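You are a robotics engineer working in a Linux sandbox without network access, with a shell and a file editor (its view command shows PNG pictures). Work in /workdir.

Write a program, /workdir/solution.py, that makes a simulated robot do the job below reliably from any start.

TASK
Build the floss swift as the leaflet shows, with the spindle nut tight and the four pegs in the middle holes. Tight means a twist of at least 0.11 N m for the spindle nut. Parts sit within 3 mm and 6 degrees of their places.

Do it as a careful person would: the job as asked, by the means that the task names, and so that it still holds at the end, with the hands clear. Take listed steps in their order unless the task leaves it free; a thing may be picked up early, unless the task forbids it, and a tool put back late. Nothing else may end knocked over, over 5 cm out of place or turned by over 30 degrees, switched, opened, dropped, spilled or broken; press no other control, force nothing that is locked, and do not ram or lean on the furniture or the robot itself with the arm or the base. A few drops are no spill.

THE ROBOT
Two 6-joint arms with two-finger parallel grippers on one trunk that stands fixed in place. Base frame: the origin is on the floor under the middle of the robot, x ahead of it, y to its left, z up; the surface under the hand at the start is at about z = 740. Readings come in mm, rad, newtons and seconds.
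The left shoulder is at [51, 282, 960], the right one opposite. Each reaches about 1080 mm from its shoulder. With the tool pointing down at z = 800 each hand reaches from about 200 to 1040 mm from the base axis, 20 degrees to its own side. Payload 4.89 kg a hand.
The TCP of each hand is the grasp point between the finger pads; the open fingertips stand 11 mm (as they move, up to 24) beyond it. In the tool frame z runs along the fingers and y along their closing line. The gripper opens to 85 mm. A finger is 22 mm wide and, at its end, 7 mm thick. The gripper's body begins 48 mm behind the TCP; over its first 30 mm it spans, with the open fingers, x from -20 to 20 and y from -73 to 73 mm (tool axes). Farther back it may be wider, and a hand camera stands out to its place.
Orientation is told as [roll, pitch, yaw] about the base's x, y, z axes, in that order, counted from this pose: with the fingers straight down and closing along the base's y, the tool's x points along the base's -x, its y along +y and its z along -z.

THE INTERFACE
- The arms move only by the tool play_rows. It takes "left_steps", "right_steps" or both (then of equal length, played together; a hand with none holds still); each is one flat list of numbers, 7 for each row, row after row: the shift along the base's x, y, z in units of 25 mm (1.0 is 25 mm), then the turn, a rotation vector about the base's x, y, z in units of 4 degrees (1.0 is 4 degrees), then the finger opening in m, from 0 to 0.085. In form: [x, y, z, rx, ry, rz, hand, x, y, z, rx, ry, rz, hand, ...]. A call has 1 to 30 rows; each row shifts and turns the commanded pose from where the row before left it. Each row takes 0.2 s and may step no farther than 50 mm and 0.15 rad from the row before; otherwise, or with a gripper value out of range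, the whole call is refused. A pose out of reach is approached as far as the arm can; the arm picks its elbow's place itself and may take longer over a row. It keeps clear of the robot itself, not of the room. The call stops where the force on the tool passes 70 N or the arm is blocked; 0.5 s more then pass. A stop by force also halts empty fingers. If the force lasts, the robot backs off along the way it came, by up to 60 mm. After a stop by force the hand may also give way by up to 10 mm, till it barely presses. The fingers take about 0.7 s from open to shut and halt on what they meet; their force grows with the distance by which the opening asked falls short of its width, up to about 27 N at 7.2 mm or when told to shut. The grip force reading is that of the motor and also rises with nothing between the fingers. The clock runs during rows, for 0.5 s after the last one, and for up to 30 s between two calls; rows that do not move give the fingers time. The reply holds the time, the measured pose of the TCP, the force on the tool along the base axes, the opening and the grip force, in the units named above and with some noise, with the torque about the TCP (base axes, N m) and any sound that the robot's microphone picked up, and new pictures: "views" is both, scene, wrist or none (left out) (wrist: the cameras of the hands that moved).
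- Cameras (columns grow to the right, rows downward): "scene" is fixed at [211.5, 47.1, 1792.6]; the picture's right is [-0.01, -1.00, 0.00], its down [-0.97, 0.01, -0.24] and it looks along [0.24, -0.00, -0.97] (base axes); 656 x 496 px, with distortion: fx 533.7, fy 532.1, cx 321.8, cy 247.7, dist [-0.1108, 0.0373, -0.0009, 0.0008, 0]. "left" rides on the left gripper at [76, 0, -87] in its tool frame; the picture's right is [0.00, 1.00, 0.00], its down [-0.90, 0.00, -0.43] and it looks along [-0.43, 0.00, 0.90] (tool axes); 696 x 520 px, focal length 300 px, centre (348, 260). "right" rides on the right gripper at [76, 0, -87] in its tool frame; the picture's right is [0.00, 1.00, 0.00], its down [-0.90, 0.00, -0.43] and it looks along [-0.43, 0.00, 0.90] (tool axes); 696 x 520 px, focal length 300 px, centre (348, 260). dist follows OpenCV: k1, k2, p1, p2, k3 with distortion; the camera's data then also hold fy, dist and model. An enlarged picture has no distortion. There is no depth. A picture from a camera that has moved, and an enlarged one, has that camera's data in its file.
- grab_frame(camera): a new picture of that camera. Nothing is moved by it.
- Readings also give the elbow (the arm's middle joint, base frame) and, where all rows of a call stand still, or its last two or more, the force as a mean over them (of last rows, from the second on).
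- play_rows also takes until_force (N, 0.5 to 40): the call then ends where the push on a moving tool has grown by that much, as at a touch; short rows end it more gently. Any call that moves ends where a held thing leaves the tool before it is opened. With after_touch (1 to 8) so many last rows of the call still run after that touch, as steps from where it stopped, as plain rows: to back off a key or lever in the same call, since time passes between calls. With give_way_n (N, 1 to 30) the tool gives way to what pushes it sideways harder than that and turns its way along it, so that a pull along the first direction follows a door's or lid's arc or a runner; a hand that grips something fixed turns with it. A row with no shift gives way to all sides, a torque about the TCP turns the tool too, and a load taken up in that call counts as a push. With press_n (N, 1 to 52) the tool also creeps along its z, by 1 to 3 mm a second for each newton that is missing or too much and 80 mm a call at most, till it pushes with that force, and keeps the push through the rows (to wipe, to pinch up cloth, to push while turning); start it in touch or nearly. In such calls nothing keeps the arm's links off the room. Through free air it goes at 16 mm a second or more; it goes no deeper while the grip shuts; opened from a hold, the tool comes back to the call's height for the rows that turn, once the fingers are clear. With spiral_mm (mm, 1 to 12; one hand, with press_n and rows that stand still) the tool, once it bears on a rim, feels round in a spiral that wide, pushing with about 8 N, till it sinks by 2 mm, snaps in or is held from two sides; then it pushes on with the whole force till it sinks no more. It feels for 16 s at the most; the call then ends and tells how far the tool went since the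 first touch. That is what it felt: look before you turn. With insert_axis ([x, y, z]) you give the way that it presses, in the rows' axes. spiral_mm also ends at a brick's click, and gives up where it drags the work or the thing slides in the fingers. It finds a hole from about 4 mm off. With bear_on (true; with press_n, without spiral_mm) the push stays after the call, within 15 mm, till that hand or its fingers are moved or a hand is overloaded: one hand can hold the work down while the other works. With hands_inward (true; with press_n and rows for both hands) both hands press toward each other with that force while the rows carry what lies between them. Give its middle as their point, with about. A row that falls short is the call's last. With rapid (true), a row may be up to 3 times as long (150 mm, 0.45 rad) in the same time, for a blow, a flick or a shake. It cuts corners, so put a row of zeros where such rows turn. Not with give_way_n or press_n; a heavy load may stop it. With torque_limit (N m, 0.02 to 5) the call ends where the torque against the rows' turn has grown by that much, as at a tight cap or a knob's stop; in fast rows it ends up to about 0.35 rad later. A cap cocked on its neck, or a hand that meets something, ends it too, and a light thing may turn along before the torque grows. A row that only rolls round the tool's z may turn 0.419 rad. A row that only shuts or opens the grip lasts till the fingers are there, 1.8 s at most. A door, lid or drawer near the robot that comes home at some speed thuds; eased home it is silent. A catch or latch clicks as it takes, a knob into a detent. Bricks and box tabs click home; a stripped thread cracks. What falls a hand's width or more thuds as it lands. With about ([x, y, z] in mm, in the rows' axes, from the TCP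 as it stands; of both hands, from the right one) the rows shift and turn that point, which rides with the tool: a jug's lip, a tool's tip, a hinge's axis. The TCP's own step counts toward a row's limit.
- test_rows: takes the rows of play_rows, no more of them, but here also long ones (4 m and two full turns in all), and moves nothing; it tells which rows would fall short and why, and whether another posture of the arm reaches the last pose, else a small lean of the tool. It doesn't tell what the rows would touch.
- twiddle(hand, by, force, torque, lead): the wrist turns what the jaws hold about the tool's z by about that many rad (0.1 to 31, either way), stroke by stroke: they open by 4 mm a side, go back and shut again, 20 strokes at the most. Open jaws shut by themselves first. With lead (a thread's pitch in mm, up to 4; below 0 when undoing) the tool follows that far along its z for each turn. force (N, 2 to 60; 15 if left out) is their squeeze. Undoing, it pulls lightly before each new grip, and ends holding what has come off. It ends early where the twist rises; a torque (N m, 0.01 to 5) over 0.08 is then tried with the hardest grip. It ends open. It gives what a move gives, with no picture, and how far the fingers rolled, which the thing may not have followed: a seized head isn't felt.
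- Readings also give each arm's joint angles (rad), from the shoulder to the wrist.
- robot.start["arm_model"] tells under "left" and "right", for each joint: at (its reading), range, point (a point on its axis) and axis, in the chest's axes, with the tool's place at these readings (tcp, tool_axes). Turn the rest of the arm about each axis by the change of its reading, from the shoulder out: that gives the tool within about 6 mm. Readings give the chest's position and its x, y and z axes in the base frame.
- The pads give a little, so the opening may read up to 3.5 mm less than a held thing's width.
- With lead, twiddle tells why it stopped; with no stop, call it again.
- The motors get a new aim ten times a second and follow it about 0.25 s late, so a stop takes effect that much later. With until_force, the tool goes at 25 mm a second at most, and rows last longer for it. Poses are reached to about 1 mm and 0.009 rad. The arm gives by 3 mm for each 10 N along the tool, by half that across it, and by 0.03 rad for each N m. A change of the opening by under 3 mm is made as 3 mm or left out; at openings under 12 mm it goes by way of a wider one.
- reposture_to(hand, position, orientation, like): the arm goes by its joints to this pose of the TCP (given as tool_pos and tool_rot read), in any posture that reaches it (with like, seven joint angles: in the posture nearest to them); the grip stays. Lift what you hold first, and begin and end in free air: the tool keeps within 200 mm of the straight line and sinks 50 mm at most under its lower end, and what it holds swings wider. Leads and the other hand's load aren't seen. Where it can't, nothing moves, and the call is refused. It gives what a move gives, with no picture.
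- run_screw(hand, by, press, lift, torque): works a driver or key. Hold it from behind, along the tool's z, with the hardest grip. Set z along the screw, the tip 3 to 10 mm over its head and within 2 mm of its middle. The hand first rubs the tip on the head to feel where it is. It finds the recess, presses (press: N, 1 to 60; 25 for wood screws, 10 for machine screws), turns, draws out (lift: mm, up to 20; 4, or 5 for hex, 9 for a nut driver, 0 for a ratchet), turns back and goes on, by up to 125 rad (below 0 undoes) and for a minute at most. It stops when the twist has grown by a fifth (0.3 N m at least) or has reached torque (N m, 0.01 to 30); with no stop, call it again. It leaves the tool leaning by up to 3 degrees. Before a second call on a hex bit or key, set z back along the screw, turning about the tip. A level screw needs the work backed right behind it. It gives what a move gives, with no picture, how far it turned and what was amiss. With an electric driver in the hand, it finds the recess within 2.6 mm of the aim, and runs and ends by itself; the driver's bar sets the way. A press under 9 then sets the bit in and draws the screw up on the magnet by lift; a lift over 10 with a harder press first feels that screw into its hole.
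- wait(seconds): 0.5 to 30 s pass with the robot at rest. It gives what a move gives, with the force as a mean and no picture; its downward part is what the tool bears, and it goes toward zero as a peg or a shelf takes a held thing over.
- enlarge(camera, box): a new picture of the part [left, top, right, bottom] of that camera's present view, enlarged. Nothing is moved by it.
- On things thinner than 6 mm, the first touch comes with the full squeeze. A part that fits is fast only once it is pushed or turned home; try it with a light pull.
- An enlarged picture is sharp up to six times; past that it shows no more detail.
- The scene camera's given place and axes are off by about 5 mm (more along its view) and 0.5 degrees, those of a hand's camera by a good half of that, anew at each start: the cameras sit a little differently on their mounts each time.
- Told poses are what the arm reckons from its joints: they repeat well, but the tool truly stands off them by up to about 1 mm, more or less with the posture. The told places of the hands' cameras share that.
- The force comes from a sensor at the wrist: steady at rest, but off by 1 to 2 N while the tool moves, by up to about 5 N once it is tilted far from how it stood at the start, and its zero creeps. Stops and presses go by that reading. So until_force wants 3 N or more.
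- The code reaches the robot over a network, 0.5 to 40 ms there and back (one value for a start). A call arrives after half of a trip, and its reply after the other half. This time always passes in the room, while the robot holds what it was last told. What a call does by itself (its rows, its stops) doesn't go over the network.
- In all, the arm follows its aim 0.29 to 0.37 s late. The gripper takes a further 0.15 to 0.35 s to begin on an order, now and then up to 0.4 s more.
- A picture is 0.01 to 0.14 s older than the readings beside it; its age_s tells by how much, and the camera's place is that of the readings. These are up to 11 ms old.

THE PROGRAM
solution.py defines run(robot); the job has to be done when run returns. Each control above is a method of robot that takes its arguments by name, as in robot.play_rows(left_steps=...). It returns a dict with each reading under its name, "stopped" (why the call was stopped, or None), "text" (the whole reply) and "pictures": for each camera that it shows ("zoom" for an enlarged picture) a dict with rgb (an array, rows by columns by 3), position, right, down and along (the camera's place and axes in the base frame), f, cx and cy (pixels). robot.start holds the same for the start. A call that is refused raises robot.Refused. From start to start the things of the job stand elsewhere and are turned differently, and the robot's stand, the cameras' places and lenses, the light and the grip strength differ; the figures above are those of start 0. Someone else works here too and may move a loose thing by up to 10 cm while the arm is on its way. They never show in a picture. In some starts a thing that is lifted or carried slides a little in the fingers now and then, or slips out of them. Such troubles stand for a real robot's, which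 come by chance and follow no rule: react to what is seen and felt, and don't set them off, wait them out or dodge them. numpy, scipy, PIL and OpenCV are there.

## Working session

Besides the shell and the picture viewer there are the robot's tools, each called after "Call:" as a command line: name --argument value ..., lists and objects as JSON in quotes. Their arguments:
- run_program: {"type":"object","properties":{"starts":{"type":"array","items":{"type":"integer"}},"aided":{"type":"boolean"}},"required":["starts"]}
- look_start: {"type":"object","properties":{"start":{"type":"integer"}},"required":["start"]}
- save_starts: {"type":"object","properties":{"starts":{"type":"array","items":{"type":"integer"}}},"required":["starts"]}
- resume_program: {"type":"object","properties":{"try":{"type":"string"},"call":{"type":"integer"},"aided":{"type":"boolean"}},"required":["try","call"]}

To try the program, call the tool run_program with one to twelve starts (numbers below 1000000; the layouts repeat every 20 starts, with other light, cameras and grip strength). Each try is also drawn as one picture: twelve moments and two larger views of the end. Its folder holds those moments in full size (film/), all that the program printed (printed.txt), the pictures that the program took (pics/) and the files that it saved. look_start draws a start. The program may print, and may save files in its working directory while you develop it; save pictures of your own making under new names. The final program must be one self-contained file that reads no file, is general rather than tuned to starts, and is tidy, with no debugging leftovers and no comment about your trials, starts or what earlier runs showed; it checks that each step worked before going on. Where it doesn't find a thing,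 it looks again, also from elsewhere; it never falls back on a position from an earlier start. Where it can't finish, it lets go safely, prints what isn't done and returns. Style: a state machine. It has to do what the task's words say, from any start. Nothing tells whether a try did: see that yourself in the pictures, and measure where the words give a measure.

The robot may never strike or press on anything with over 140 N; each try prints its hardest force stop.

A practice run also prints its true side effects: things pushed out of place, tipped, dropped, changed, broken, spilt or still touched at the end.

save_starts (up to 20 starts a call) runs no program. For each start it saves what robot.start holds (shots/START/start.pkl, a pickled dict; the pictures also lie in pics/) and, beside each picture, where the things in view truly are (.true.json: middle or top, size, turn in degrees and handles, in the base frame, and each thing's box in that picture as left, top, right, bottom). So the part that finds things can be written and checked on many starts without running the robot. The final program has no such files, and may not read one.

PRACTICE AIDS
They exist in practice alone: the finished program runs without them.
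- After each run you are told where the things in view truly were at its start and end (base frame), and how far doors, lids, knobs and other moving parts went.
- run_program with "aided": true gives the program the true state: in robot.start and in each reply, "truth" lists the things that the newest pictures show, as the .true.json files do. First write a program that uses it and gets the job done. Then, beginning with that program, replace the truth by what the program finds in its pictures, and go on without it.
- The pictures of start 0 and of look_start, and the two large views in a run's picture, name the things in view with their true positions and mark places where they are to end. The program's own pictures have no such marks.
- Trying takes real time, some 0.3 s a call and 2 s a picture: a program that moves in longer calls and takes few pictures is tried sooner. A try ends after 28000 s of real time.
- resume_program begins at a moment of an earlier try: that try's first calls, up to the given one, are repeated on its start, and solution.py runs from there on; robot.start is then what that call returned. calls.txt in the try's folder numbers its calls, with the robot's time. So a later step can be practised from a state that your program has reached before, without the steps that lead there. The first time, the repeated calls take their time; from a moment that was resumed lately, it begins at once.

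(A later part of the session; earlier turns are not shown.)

View /workdir/pics/m.png

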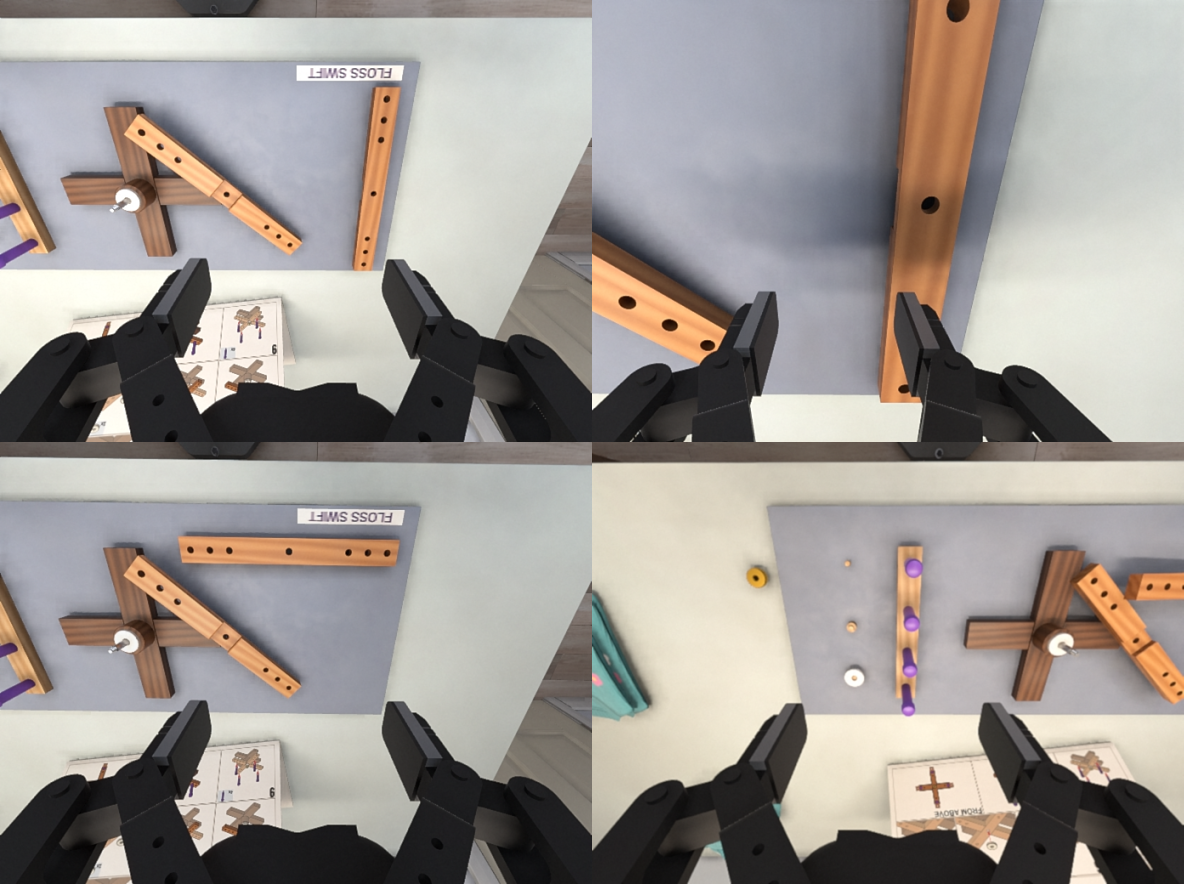

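```bash
cd /workdir; ls; ls src dev runs; wc src/*.py
```

```text
dev
dump.py
dump.txt
pics
runs
shots
solution.py
src
start0
dev:
_res.py
base0.py
base1.py
e1.py
e10.py
e11.py
e12.py
e2.py
e3.py
e4.py
e5.py
e6.py
e7.py
e8.py
e9.py
ed.py
hook.py
jit.py
lg.py
lib.py
mk.sh
mont.py
mounts.pkl
off.py
pg.py
res.py
sol.py
src_036
stop1.py
t.py
t0.py
t1.py
t10.py
t11.py
t12.py
t2.py
t20.py
t21.py
t22.py
t3.py
t4.py
t5.py
t6.py
t7.py
t8.py
t9.py
tq.py
x_drop.py
x_drop2.py
x_hang.py
x_jit.py
x_reach.py
x_scan.py
x_slip.py
x_turn.py

runs:
013_start100
013_start101
013_start102
013_start103
013_start104
013_start105
013_start106
013_start107
013_start108
013_start109
013_start110
013_start111
014_start112
014_start113
014_start114
014_start115
014_start116
014_start117
014_start118
014_start119
015_start0
016_start0
017_start0
018_start0
019_start0
019_start1
019_start6
019_start9
034_start12
034_start14
034_start15
034_start16
034_start17
034_start18
034_start19
034_start9
035_start19
036_start0
036_start1
036_start12
036_start14
036_start18
036_start19
036_start3
036_start5
037_start19
038_start18
039_start200
039_start201
039_start202
039_start203
039_start204
039_start205
039_start206
039_start207
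039_start208
039_start209
040_start210
040_start211
040_start212
040_start213
040_start214
040_start215
040_start216
040_start217

src:
a_geometry.py
b_models.py
c_vision.py
d_finding.py
e_hand.py
f_planning.py
g_builder.py
  176   770  6538 src/a_geometry.py
  180  1313  8692 src/b_models.py
  202  1314 10825 src/c_vision.py
  137   752  6036 src/d_finding.py
  168   867  7469 src/e_hand.py
  156  1118  8122 src/f_planning.py
  641  3633 31506 src/g_builder.py
 1660  9767 79188 total
```

```bash
cd /workdir; cat src/a_*.py src/b_*.py src/c_*.py src/d_*.py
```

```text
"""Builds the floss swift: feet, hub, washers, arms, spindle nut and four pegs.

Lengths are in mm and angles in rad; a pose is a 4 x 4 matrix. Every part is found by fitting
the edges of its model to pictures of the hand cameras, and a state machine does the steps.
"""
from collections import Counter, namedtuple
from functools import lru_cache

import cv2
import numpy as np
from scipy.spatial.transform import Rotation

# ---------------------------------------------------------------------------------- geometry

X, Y, Z = np.eye(3)
DEGREE = np.pi / 180
norm = np.linalg.norm


def pose(place=(0, 0, 0), turn=(0, 0, 0)):
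    """The pose at a place, turned by a rotation vector."""
    matrix = np.eye(4)
    matrix[:3, :3] = cv2.Rodrigues(np.array(turn, float))[0]
    matrix[:3, 3] = place
    return matrix


def inverse(matrix):
    return np.linalg.inv(matrix)


def carry(matrix, points):
    return np.asarray(points, float) @ matrix[:3, :3].T + matrix[:3, 3]


def nudged(matrix, shift=(0, 0, 0), turn=(0, 0, 0), about=None):
    """The pose turned about a point (its own origin by default), then shifted."""
    about = matrix[:3, 3] if about is None else np.asarray(about, float)
    return pose(about + shift, turn) @ pose(-about) @ matrix


def raised(matrix, height):
    return nudged(matrix, height * Z)


def turn_between(first, second):
    return Rotation.from_matrix(second[:3, :3] @ first[:3, :3].T).as_rotvec()


def swing(first, second):
    """The shortest turn that takes one direction to another."""
    axis = np.cross(first, second)
    return unit(axis) * np.arctan2(norm(axis), np.dot(first, second))


def unit(vectors):
    return vectors / np.maximum(norm(vectors, axis=-1, keepdims=True), 1e-9)


def wrap(angle, period=2 * np.pi):
    return (angle + period / 2) % period - period / 2


def ramp(values, low, high):
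    return np.clip((values - low) / (high - low), 0, 1)


def level(angle):
    """The level direction at an angle from x."""
    return np.array([np.cos(angle), np.sin(angle), 0])


def heading(matrix):
    return np.arctan2(matrix[1, 0], matrix[0, 0])


def lean(matrix):
    """The angle between a pose's z axis and the vertical, either way up."""
    return np.arccos(min(1.0, abs(matrix[2, 2])))


def levelled(matrix):
    """The pose with its z axis made vertical, the way up that it is."""
    return nudged(matrix, turn=swing(matrix[:3, 2], np.copysign(Z, matrix[2, 2])))


class Solids:
    """A set of boxes and cylinders, each with a pose and half sizes."""

    def __init__(self, poses=(), halves=(), rounds=()):
        self.poses = np.array(poses, float).reshape(-1, 4, 4)
        self.halves = np.array(halves, float).reshape(-1, 3)
        self.rounds = np.array(rounds, bool)

    def __add__(self, other):
        return Solids(np.r_[self.poses, other.poses], np.r_[self.halves, other.halves],
                      np.r_[self.rounds, other.rounds])

    def __iter__(self):
        return (Solids(*each) for each in zip(self.poses, self.halves, self.rounds[:, None]))

    def at(self, matrix):
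        return Solids(matrix @ self.poses, self.halves, self.rounds)

    def only(self, keep):
        return Solids(self.poses[keep], self.halves[keep], self.rounds[keep])

    def near(self, points, reach):
        """Those that may come within reach of the points."""
        middle = (points.max(0) + points.min(0)) / 2
        return self.only(self.distances(middle[None])[:, 0] < norm(points - middle, axis=1).max() + reach)

    def tops(self):
        return self.poses[:, 2, 3] + (np.abs(self.poses[:, 2, :3]) * self.halves).sum(1)

    def local(self, points):
        return (points[None] - self.poses[:, None, :3, 3]) @ self.poses[:, :3, :3]

    def distances(self, points):
        """Signed distances, a row for each solid and a column for each point."""
        local = self.local(points)
        beyond = np.abs(local) - self.halves[:, None]
        tubes = local[self.rounds]
        beyond[self.rounds, :, 0] = np.hypot(tubes[..., 0], tubes[..., 1]) - self.halves[self.rounds, :1]
        beyond[self.rounds, :, 1] = -1e3
        outside = np.maximum(beyond, 0)
        return np.sqrt(np.einsum('spk,spk->sp', outside, outside)) + np.minimum(beyond.max(2), 0)

    def clearance(self, points, enough=30.0):
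        return self.near(points, enough).distances(points).min(initial=enough)

    def hide(self, eye, points, grow=0.0):
        """Which points lie behind one of the solids, seen from the eye."""
        start = self.local(eye[None])
        ray = self.local(points) - start + 1e-9
        halves = self.halves[:, None] + grow
        first, second = (-halves - start) / ray, (halves - start) / ray
        enter, leave = np.minimum(first, second).max(2), np.maximum(first, second).min(2)
        start, ray = start[self.rounds, :, :2], ray[self.rounds, :, :2]
        speed = (ray ** 2).sum(2)
        middle = -(start * ray).sum(2) / speed
        square = middle ** 2 - ((start ** 2).sum(2) - halves[self.rounds, :, 0] ** 2) / speed
        half = np.sqrt(np.maximum(square, 0))
        enter[self.rounds] = np.maximum(enter[self.rounds], middle - half)
        leave[self.rounds] = np.minimum(leave[self.rounds], middle + half)
        return ((enter < leave) & (enter < 1) & (leave > 0)).any(0)

    def skin(self, spacing):
        """Points spread over the surfaces."""
        points = []
        for matrix, half, is_round in zip(self.poses, self.halves, self.rounds):
            counts = np.maximum(2 + is_round, np.ceil(2 * half / spacing).astype(int) + 1)
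            grid = np.stack(np.meshgrid(*[np.linspace(-1, 1, n) for n in counts]), -1).reshape(-1, 3)
            grid = grid[np.abs(grid).max(1) > 0.999]
            if is_round:
                grid[:, :2] = unit(grid[:, :2]) * np.abs(grid[:, :2]).max(1, keepdims=True)
            points.append(carry(matrix, grid * half))
        return np.concatenate(points)


def box(xs, ys, zs):
    spans = np.array([xs, ys, zs], float)
    return Solids(pose(spans.mean(1)), np.ptp(spans, axis=1) / 2, [False])


def tube(radius, zs, x=0.0, y=0.0):
    return Solids(pose((x, y, np.mean(zs))), (radius, radius, np.ptp(zs) / 2), [True])


def link(first, second, thickness, half_width):
    """A box between two points of the y-z plane."""
    first, second = np.r_[0.0, first], np.r_[0.0, second]
    return Solids(pose((first + second) / 2, swing(Z, unit(second - first))),
                  (half_width, thickness / 2, norm(second - first) / 2 + thickness / 3), [False])


# ------------------------------------------------------------------------------------ models

def line(first, second, spacing=3.0):
    """An edge: rows of a point and the edge's direction there."""
    first, second = np.array(first, float), np.array(second, float)
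    count = max(4, int(norm(second - first) / spacing))
    points = first + np.outer(np.linspace(0, 1, count + 2)[1:-1], second - first)
    return np.c_[points, np.tile(unit(second - first), (count, 1))]


def ring(radius, z, x=0.0, y=0.0):
    angle = np.linspace(0, 2 * np.pi, int(14 + 1.5 * radius), endpoint=False)
    cos, sin = np.cos(angle), np.sin(angle)
    return np.c_[x + radius * cos, y + radius * sin, z + 0 * cos, -sin, cos, 0 * cos]


def box_edges(xs, ys, zs, spacing):
    """The level edges of a box."""
    return ([line((xs[0], y, z), (xs[1], y, z), spacing) for y in ys for z in zs]
            + [line((x, ys[0], z), (x, ys[1], z), spacing) for x in xs for z in zs])


class Shape:
    """A rigid thing: its solids, its sharp edges, and the flanks of what is turned about its z."""

    def __init__(self, name, tint, solids, edges, flanks=(), width=0.0, bulk=None):
        self.name, self.tint, self.solids, self.width = name, tint, solids, width
        self.edges, self.flanks = edges, flanks
        self.bulk = solids if bulk is None else bulk
        self.points = self.bulk.skin(max(5.0, np.max(self.bulk.halves) / 20))
        self.is_round = bool(self.bulk.rounds.all())
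        self.height = np.ptp(self.points[:, 2])

    def outline(self, eye):
        """Samples of all edges as seen from the eye, and the number of each one's edge."""
        edges = list(self.edges)
        bearing, reach = np.arctan2(eye[1], eye[0]), np.hypot(eye[0], eye[1])
        for (r0, z0), (r1, z1) in self.flanks:
            cos = (r0 + (r1 - r0) * (eye[2] - z0) / (z1 - z0)) / max(reach, 1e-6)
            if abs(cos) < 0.9:
                for angle in bearing + np.arccos(cos) * np.array([-1, 1]):
                    edges.append(line(r0 * level(angle) + z0 * Z, r1 * level(angle) + z1 * Z, 2.0))
        return np.concatenate(edges), np.repeat(np.arange(len(edges)), [len(e) for e in edges])


def bar_parts(length, width, height, notch, holes):
    """Solids and edges of a bar along x with a half-lap notch in its top."""
    end, side, top, lip = length / 2, width / 2, height / 2, notch / 2 + NOTCH_CHAMFER
    sides = (-side, side)
    solids = box((-end, end), sides, (-top, 0))
    edges = [line((-end, y, -top), (end, y, -top)) for y in sides]
    edges += [line((-notch / 2, y, 0), (notch / 2, y, 0)) for y in sides]
    for way in (-1, 1):
        solids += box((way * notch / 2, way * end), sides, (-top, top))
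        edges += [line((way * lip, y, top), (way * end, y, top)) for y in sides]
        edges += [line((way * end, y, -top), (way * end, y, top)) for y in sides]
        edges += [line((way * x, -side, z), (way * x, side, z))
                  for x, z in ((end, -top), (end, top), (lip, top), (notch / 2, 0))]
    edges += [ring(4.25 if x else 4.4, z, x) for x in holes for z in (-top, top if x else 0)]
    return solids, edges


def disc(name, tint, radius, height, chamfer, bore):
    top = height / 2
    edges = [ring(r, way * z) for way in (-1, 1)
             for r, z in ((radius, top - chamfer), (radius - chamfer, top), (bore, top))]
    flank = ((radius, chamfer - top), (radius, top - chamfer))
    solids = tube(radius, (chamfer - top, top - chamfer)) + tube(radius - chamfer, (-top, top))
    return Shape(name, tint, solids, edges, [flank], 2 * radius)


def spindle_foot():
    solids, edges = bar_parts(220, 40, 18, 40.3, ())
    rod = tube(4, (0, SHOULDER)) + tube(3, (SHOULDER, TIP - 1))
    edges += [ring(3.9, SHOULDER + 0.3), ring(2.05, TIP + 0.2)]
    flanks = [((4, 2), (4, SHOULDER - 1)), ((3, SHOULDER), (3, TIP - 1))]
    return Shape('spindle foot', 'wood', solids + rod, edges, flanks, 40, solids)


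def feet():
    """The spindle foot with the cross foot on it."""
    edges = [np.c_[carry(CROSSWISE, edge[:, :3]), edge[:, 3:] @ CROSSWISE[:3, :3].T] for edge in CROSS_FOOT.edges]
    return Shape('feet', 'wood', SPINDLE_FOOT.solids + CROSS_FOOT.solids.at(CROSSWISE),
                 SPINDLE_FOOT.edges + edges, SPINDLE_FOOT.flanks)


def nut():
    """A knurled head on a collar."""
    head, collar = ((12.8, -3), (12.8, 6)), ((7, -7), (7, -3))
    solids = tube(12.7, (-3, 6.2)) + tube(12.05, (-3, 7)) + tube(7, (-7, -3))
    edges = [ring(12.05, 7), ring(4.42, 7), ring(12.7, -3), ring(7, -7), ring(3.45, -7)]
    return Shape('spindle nut', 'brass', solids, edges, [head, collar], 25.4)


def peg():
    stem, body, head = ((3.9, -38.3), (3.95, -25.5)), ((7.5, -25.5), (7.5, 26.5)), ((9.38, 26.6), (9.62, 33))
    solids = (tube(3.95, (-38, -25.5)) + tube(2.7, (-39.5, -38)) + tube(7.45, (-25.5, 26.5))
              + tube(9.1, (26.5, 35)) + tube(7.85, (35, 38.5)))
    edges = [ring(*stem[0]), ring(*body[0]), ring(*head[0]), ring(7.95, 38.5)]
    return Shape('peg', 'purple', solids, edges, [stem, body, head], 18.6)


def board():
    """The board with its peg rack and pins, about the middle of the rack."""
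    plate, rack = ((-155, 155), (-175, 565), (-17, -8)), ((-110.5, 110.5), (-15, 15), (-8, 8))
    pins = [tube(r, (-8, top), x, -80) for x in (-5, 75) for r, top in ((8, 1), (4, 6))]
    solids = sum(pins, box(*plate) + box(*rack) + tube(4, (-8, 0), -90, -80))
    edges = box_edges(*plate, 12.0) + box_edges(*rack, 6.0)
    return Shape('board', 'wood', solids, edges, bulk=box(*rack))


NOTCH_CHAMFER = 1.5
SHOULDER, TIP = 66.0, 75.0          # heights on the spindle, from the middle of its foot
PEG_HOLE = 98.0                     # from the spindle to an arm's middle hole
PEG_STEM = 14.0
PEG_TIP = -39.5 * Z
TABLE_TOP = 740.0
OVER = pose(turn=np.pi * X)
AROUND = pose(turn=np.pi * Z)
CROSSWISE = pose(turn=90 * DEGREE * Z) @ OVER

BOARD = board()
SPINDLE_FOOT = spindle_foot()
CROSS_FOOT = Shape('cross foot', 'wood', *bar_parts(220, 40, 18, 40.3, (0,)), width=40)
FEET = feet()
ARM = Shape('arm', 'wood', *bar_parts(270, 30, 16, 30.3, (-122, -98, -74, 0, 74, 98, 122)), width=30)
HUB = disc('hub', 'wood', 19.92, 30, 1.0, 5.15)
WASHER = disc('washer', 'white', 15, 5, 0.4, 4.85)
NUT = nut()
PEG = peg()
TABLE = box((0, 1500), (-1500, 1500), (TABLE_TOP - 40, TABLE_TOP))


def fingertip(opening):
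    """How far the fingertips stand beyond the TCP."""
    return 10.8 + np.sqrt(57.49 ** 2 - (37 - (85.3 - opening) / 2) ** 2) - 44


@lru_cache(maxsize=None)
def gripper(opening):
    """The solids of a hand in its tool frame."""
    tip, half = fingertip(opening), opening / 2
    solids = tube(37.5, (-150, -63)) + box((-11, 11), (-19, 19), (-63, -48.6))
    for way in (-1, 1):
        inner, outer = (way * (half + 7.5), tip - 45), (way * (half + 25.5), tip - 51)
        solids += box((-11, 11), (way * half, way * (half + 7)), (tip - 37.4, tip - 2))
        solids += box((-9, 9), (way * half, way * (half + 7)), (tip - 2, tip))
        solids += box((-8, 8), (way * (half + 7), way * (half + 14)), (tip - 45, tip - 6.5))
        solids += link(inner, outer, 14, 13.5)
        solids += link((way * 13.2, -77.5), inner, 12, 19.5)
        solids += link((way * (55 + 0.15 * opening), -63 - 0.28 * opening), outer, 13, 19.5)
    return solids


@lru_cache(maxsize=None)
def hand_points(opening):
    """Points on a hand, on its camera and on its wrist, in the tool frame."""
    behind = box((30, 105), (-26, 26), (-122, -72)) + tube(50, (-300, -150))
    points = np.r_[gripper(opening).skin(7.0), behind.skin(16.0)]
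    return points[(gripper(opening) + behind).distances(points).min(0) > -1]


def hand_marks(opening):
    """The edges of the finger pads and of the palm that a hand's own camera sees."""
    tip, edges = fingertip(opening), []
    for way in (-1, 1):
        face, rubber, back = way * (opening / 2 + np.array([0, 1.5, 6.56]))
        edges += [line(*ends, spacing) for *ends, spacing in (
            ((-10.95, face, tip - 34), (-10.95, face, tip - 5), 2),
            ((-6, face, tip), (6, face, tip), 1.5),
            ((10.95, rubber, tip - 29), (10.95, rubber, tip - 5), 2),
            ((10.95, back, tip - 25), (10.95, back, tip - 5), 2),
            ((10.13, face, tip - 2.27), (10.13, back, tip - 2.27), 0.8),
            ((10.95, rubber, tip - 37.4), (10.95, back - 2 * way, tip - 37.4), 0.6),
            ((10.25, way * 7.86, -48.66), (10.25, way * 18.48, -48.66), 1),
< truncated lines 352-397 >
... tinted(self, tint, masks):
        """How much each pixel has of a tint, from 0 to 1; none where one of the solids is."""
        bright, red, green = cv2.split(cv2.GaussianBlur(self.image, (0, 0), 0.8))
        share = {'wood': lambda: ramp(red, 0.08, 0.18) * ramp(green, 0.16, 0.1) * ramp(green, -0.25, -0.15),
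                 'brass': lambda: ramp(red, 0.2, 0.4) * ramp(green, 0.07, 0.14),
                 'purple': lambda: ramp(green, -0.12, -0.22),
                 'white': lambda: ramp(bright - np.median(bright), 0, 0.6) * ramp(red, 0.3, 0.15)}[tint]()
        for solid in masks:
            hull = cv2.convexHull(self.project(solid.skin(50.0)).astype(np.int32))
            cv2.fillConvexPoly(share, hull, 0)
        return share


class Trace:
    """The visible edge samples of a shape in one view, in the shape's own frame."""

    def __init__(self, view, shape, at, others, margin):
        samples, edges = shape.outline(carry(inverse(at), view.eye))
        keep = view.covers(carry(at, samples[:, :3]))
        samples, edges = samples[keep], edges[keep]
        points = carry(at, samples[:, :3])
        keep = ~shape.solids.at(at).hide(view.eye, points, -0.12)
        samples, edges, points = samples[keep], edges[keep], points[keep]
        if others is not None and len(points):
            before = points + (4 * margin + 1) * unit(view.eye - points)
            around = (others + view.hand).near(np.r_[points, [view.eye]], margin)
            keep = ~(around.hide(view.eye, before, margin) | around.hide(view.eye, points, -0.6))
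            samples, edges = samples[keep], edges[keep]
        self.view, self.samples, self.edges = view, samples, edges
        self.weights = np.minimum(1, np.sqrt(12 / np.bincount(edges, minlength=1)[edges]))

    def place(self, at):
        """The samples' points, their directions along the edge and those across it."""
        points, along = carry(at, self.samples[:, :3]), self.samples[:, 3:] @ at[:3, :3].T
        return points, along, unit(np.cross(along, points - self.view.eye))

    def scan(self, at, reach):
        """Looks across each edge for steps of colour and keeps their offsets and strengths."""
        self.points, along, self.across = self.place(at)
        self.pixel = self.view.pixel_size(self.points)
        step = np.maximum(0.7 * self.pixel, reach / 14)[:, None]
        offsets = np.arange(-16, 17) * step
        lines = self.points[:, None] + offsets[..., None] * self.across[:, None]
        aside = (along * np.minimum(1.5 * step, 1.2 * self.pixel[:, None] + 0.2))[:, None]
        colour = sum(self.view.read(lines + k * aside, self.view.plain) for k in (-1, 0, 1))
        change = norm(colour[:, 2:] - colour[:, :-2], axis=2) / colour[:, 8:-8, :1].mean(1)
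        before, here, after = change[:, :-2], change[:, 1:-1], change[:, 2:]
        peak = (here >= before) & (here > after)
        bend = np.minimum(before - 2 * here + after, -1e-6)
        self.offsets = offsets[:, 2:-2] + step * np.clip((before - after) / (2 * bend), -1, 1)
        contrast = np.maximum(here - np.quantile(change, 0.3, axis=1)[:, None], 0)
        noise = 0.015 + 1.5 * np.median(change)
        self.strengths = peak * contrast ** 2 / (contrast ** 2 + noise ** 2)
        self.strengths *= 0.6 + 0.4 * contrast / (contrast + 0.3)

    def match(self, at, spread):
        """For each sample: its point, the offset to the likeliest step and the trust in that."""
        points = carry(at, self.samples[:, :3])
        gaps = self.offsets - ((points - self.points) * self.across).sum(1)[:, None]
        spread = np.maximum(spread, 0.8 * self.pixel)[:, None]
        trust = self.strengths * np.exp(-0.5 * (gaps / spread) ** 2)
        rows, best = np.arange(len(points)), trust.argmax(1)
        return points, gaps[rows, best], trust[rows, best]


class Fit:
    """A shape's pose, with the share of its visible edges that the pictures bear out."""

    def __init__(self, at, quality=0.0, seen=0.0):
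        self.at, self.quality, self.seen = at, quality, seen

    @property
    def merit(self):
        return self.quality * self.seen / (self.seen + 15)


def sweep(views, shape, starts, reach, others):
    """Slides each start level to where its edges meet most contrast; gives them best first."""
    grain = max(1.0, reach / 7, min(view.pixel_size(starts[0][:3, 3]) for view in views))
    steps = np.arange(-round(reach / grain), round(reach / grain) + 1) * grain
    shifts = np.stack(np.meshgrid(steps, steps), -1).reshape(-1, 2)
    scores, mass = np.zeros((len(starts), len(shifts))), np.full((len(starts), 1), 10.0)
    for view in views:
        blur = max(0.7 * grain / max(view.pixel_size(starts[0][:3, 3]), 0.02), 0.5)
        image, traces = cv2.GaussianBlur(view.image, (0, 0), min(blur, 12)), {}
        for k, start in enumerate(starts):
            attitude = tuple(np.round(4 * start[:3, :3]).flat)
            if attitude not in traces:
                traces[attitude] = Trace(view, shape, start, others, 1.0)
            trace = traces[attitude]
            if len(trace.samples) < 8:
                continue
            every = 1 + len(trace.samples) // 160
            points, _, across = (part[::every] for part in trace.place(start))
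            pixels = view.project(points)
            moves = np.stack([view.project(points + axis) - pixels for axis in (X, Y)], 1)
            middles = pixels[:, None] + shifts @ moves
            aside = (view.project(points + grain * across) - pixels)[:, None]
            sides = [cv2.remap(image, (middles + way * aside).astype(np.float32), None,
                               cv2.INTER_LINEAR, borderMode=cv2.BORDER_REPLICATE) for way in (-1, 1)]
            change = norm(sides[0] - sides[1], axis=2)
            scores[k] += every * trace.weights[::every] @ (change / (change + 0.15))
            mass[k] += trace.weights.sum()
    scores = scores / mass - 0.01 * (norm(shifts, axis=1) / max(reach, 1)) ** 2
    return [nudged(starts[k], (*shifts[scores[k].argmax()], 0)) for k in np.argsort(-scores.max(1))], grain


def refine(views, shape, start, slack, others, reach=2.0, expected=None, axes=np.eye(3)):
    """Draws a shape's edges onto those in the pictures.

    slack tells how far the pose may stray from the expected one: three shifts in mm and three
    turns in degrees, along the given axes.
    """
    expected = start if expected is None else expected
    frame = np.kron(np.eye(2), axes)
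    stiffness = frame @ np.diag((np.array(slack) * np.repeat([1, DEGREE], 3)) ** -2.0) @ frame.T
    at = start
    for span in (reach, max(reach / 3, 0.6), 0.5):
        traces = [Trace(view, shape, at, others, 0.6 + span / 3) for view in views]
        traces = [trace for trace in traces if len(trace.samples) >= 6]
        if not traces:
            return Fit(at)
        for trace in traces:
            trace.scan(at, span)
        for spread in span * np.array([0.7, 0.5, 0.35, 0.25]):
            stray = np.r_[at[:3, 3] - expected[:3, 3], turn_between(expected, at)]
            normal, pull = stiffness.copy(), -stiffness @ stray
            for trace in traces:
                points, gaps, trust = trace.match(at, spread)
                rows = np.c_[trace.across, np.cross(points - at[:3, 3], trace.across)]
                weights = trust * trace.weights / (0.1 ** 2 + trace.pixel ** 2 + (spread / 2) ** 2)
                normal += rows.T @ (rows * weights[:, None])
                pull += rows.T @ (weights * gaps)
            step = np.linalg.solve(normal, pull)
            at = nudged(at, step[:3], step[3:])
    seen = sum(trace.weights.sum() for trace in traces)
    borne = sum(trace.weights @ np.minimum(1, trace.match(at, 0.25)[2] / 0.6) for trace in traces)
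    return Fit(at, borne / seen, seen)


def match(views, shape, starts, reach, slack, others, tries=3, axes=np.eye(3)):
    """The best fit that is reached from the most promising of some unlike starts."""
    ranked, grain = sweep(views, shape, starts, reach, others)
    chosen = []
    for start in ranked:
        if not any(abs(start[2, 3] - other[2, 3]) < 1 and norm(turn_between(start, other)) < 0.3
                   for other in chosen):
            chosen.append(start)
    fits = [refine(views, shape, start, slack, others, 1.5 * grain + 0.5, axes=axes) for start in chosen[:tries]]
    return max(fits, key=lambda fit: fit.merit)


def calibrate(picture, opening):
    """The camera's true pose on the hand, from where the pads and the palm appear."""
    view, shape, fits = View(picture, np.eye(4), CAMERA_MOUNT, opening), hand_marks(opening), []
    for depth in np.arange(-10, 11, 2.0):
        (start,), _ = sweep([view], shape, [pose(depth * Z)], 7.0, None)
        fits.append(refine([view], shape, start, (4, 4, 5, 0.4, 0.4, 0.4), None, 1.5, np.eye(4)))
    fit = max(fits, key=lambda fit: fit.merit)
    return Fit(inverse(fit.at) @ CAMERA_MOUNT, fit.quality, fit.seen)


# ----------------------------------------------------------------------------------- finding

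CELL = 3.0
LYING_FLAT = (5, 5, 0.5, 0.03, 0.03, 3)


class Thing:
    """A shape at a pose."""

    def __init__(self, shape, at):
        self.shape, self.at = shape, at

    @property
    def place(self):
        return self.at[:3, 3]

    @property
    def solids(self):
        return self.shape.solids.at(self.at)

    @property
    def points(self):
        return carry(self.at, self.shape.points)


def solids_of(things):
    return sum((thing.solids for thing in things), Solids())


def yawed(sides, step, offsets):
    return [[pose(turn=(yaw + offset) * DEGREE * Z) @ side for offset in offsets for side in sides]
            for yaw in range(0, 180, step)]


@lru_cache(maxsize=None)
def postures(shape, lying):
    """The ways in which a shape may stand or lie, in groups that look alike from above."""
    if shape is PEG:
        return yawed([pose(turn=way * 90 * DEGREE * Y) for way in (-1, 1)], 15, (0, -5, 5)) if lying else [[pose()]]
    if lying:
        return []
    if shape.is_round:
        tilted = [pose(turn=tilt * DEGREE * level(way * DEGREE))
                  for tilt, step in ((22, 45), (50, 30), (90, 20)) for way in range(0, 360, step)]
        return [[pose()] + tilted + [OVER] * (shape is NUT)]
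    return yawed({BOARD: [pose(), AROUND], SPINDLE_FOOT: [pose()]}.get(shape, [pose(), OVER]), 5, (0, -1.7, 1.7))


def rest_height(shape, at):
    """How high a shape's origin lies above what bears it; a standing peg rests on its shoulder."""
    height = -(shape.points @ at[2, :3]).min()
    if shape is BOARD:
        return height + 9
    return height - PEG_STEM if shape is PEG and at[2, 2] > 0.9 else height


@lru_cache(maxsize=None)
def stencils(shape, lying, group):
    """Level cuts through a shape: each one's height, and weights for its inside and its rim."""
    at = postures(shape, lying)[group][0]
    points, cuts = carry(at, shape.points), []
    xs, ys = (CELL * np.arange(-n, n + 1) for n in (np.abs(points[:, :2]).max(0) / CELL).astype(int) + 4)
    for height in (-20, 0, 20) if np.ptp(points[:, 2]) > 50 else (0,):
        grid = np.stack(np.meshgrid(xs, ys, height), -1).reshape(-1, 3)
        gap = shape.bulk.at(at).distances(grid).min(0).reshape(len(ys), len(xs))
        inside, rim = gap < 0, (gap > 4) & (gap < 10)
        cuts.append((height, np.float32(inside / inside.sum() - rim / rim.sum())))
    return cuts


def spots(view, shape, known, area, count):
    """The places where a view's colours look most like the shape, with postures and scores."""
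    share = view.tinted(shape.tint, sum((thing.shape.bulk.at(thing.at) for thing in known
                                         if thing.shape.tint == shape.tint), Solids()))
    reach = 1.25 * (view.eye[2] - TABLE_TOP)
    span = np.arange(-reach, reach, CELL)
    grid = np.stack(np.meshgrid(view.eye[0] + span, view.eye[1] + span, 0), -1)[:, :, 0]
    inside = area.distances(grid.reshape(-1, 3) + TABLE_TOP * Z).reshape(grid.shape[:2]) <= 0

    @lru_cache(maxsize=None)
    def ground(z):
        return view.read(grid + z * Z, share) * view.covers(grid + z * Z, 0)

    for lying in (False, True):
        groups = postures(shape, lying)
        heights = [round(TABLE_TOP + 9 - carry(turns[0], shape.points)[:, 2].min()) for turns in groups]
        scores = np.array([np.mean([cv2.filter2D(ground(height + rise), -1, weights)
                                    for rise, weights in stencils(shape, lying, group)], 0)
                           for group, height in enumerate(heights)] + [0 * ground(TABLE_TOP)])
        score = scores.max(0) * inside
        for _ in range(count):
            row, column = np.unravel_index(score.argmax(), score.shape)
            if score[row, column] < (0.1 if shape.tint == 'white' else 0.4):
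                break
            group = scores[:, row, column].argmax()
            place = grid[row, column] + heights[group] * Z
            yield place, groups[group], score[row, column]
            outline = carry(pose(place) @ groups[group][0], shape.points)[:, :2] - grid[0, 0, :2]
            outline = cv2.convexHull(np.int32(outline / CELL))
            cv2.fillConvexPoly(score, outline, 0)
            cv2.polylines(score, [outline], True, 0, 4)


def resting(eye, place, shape, turns, ground):
    """The poses along a line of sight in which the shape would be borne by the ground."""
    starts = []
    for top in np.unique(np.round(ground.tops())):
        poses = [nudged(turn, eye + (place - eye) * (top + rest_height(shape, turn) - eye[2]) / (place[2] - eye[2]))
                 for turn in turns]
        sole = carry(poses[0], shape.points) * (1, 1, 0) + top * Z
        below, above = ((ground.near(sole, 6).distances(sole + rise * Z) < 0).any(0).mean() for rise in (-3, 4))
        if below > above + 0.05 and above < 0.2:
            starts += poses
    return starts


def search(views, wanted, known, area):
    """Looks for the wanted shapes in an area, among the known things; gives those that it finds."""
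    found = []
    for shape in dict.fromkeys(wanted):
        things, fits, missing = known + found, [], wanted.count(shape)
        others = solids_of(things)
        slack = (5, 5, 3, 8, 8, 1) if shape.is_round else LYING_FLAT
        for view in views:
            for place, turns, score in spots(view, shape, things, area, missing + 2):
                starts = resting(view.eye, place, shape, turns, others + TABLE)
                if starts:
                    fit = match([view], shape, starts, 9.0, slack, others)
                    if fit.merit > (0.6 if shape.tint in ('wood', 'white') else 0.45):
                        fits.append((fit.merit + 0.6 * score, fit))
        for _, fit in sorted(fits, key=lambda pair: -pair[0]):
            if missing and solids_of(found).clearance(carry(fit.at, 0.6 * shape.points)) > -2:
                found.append(Thing(shape, fit.at))
                missing -= 1
    return found
```

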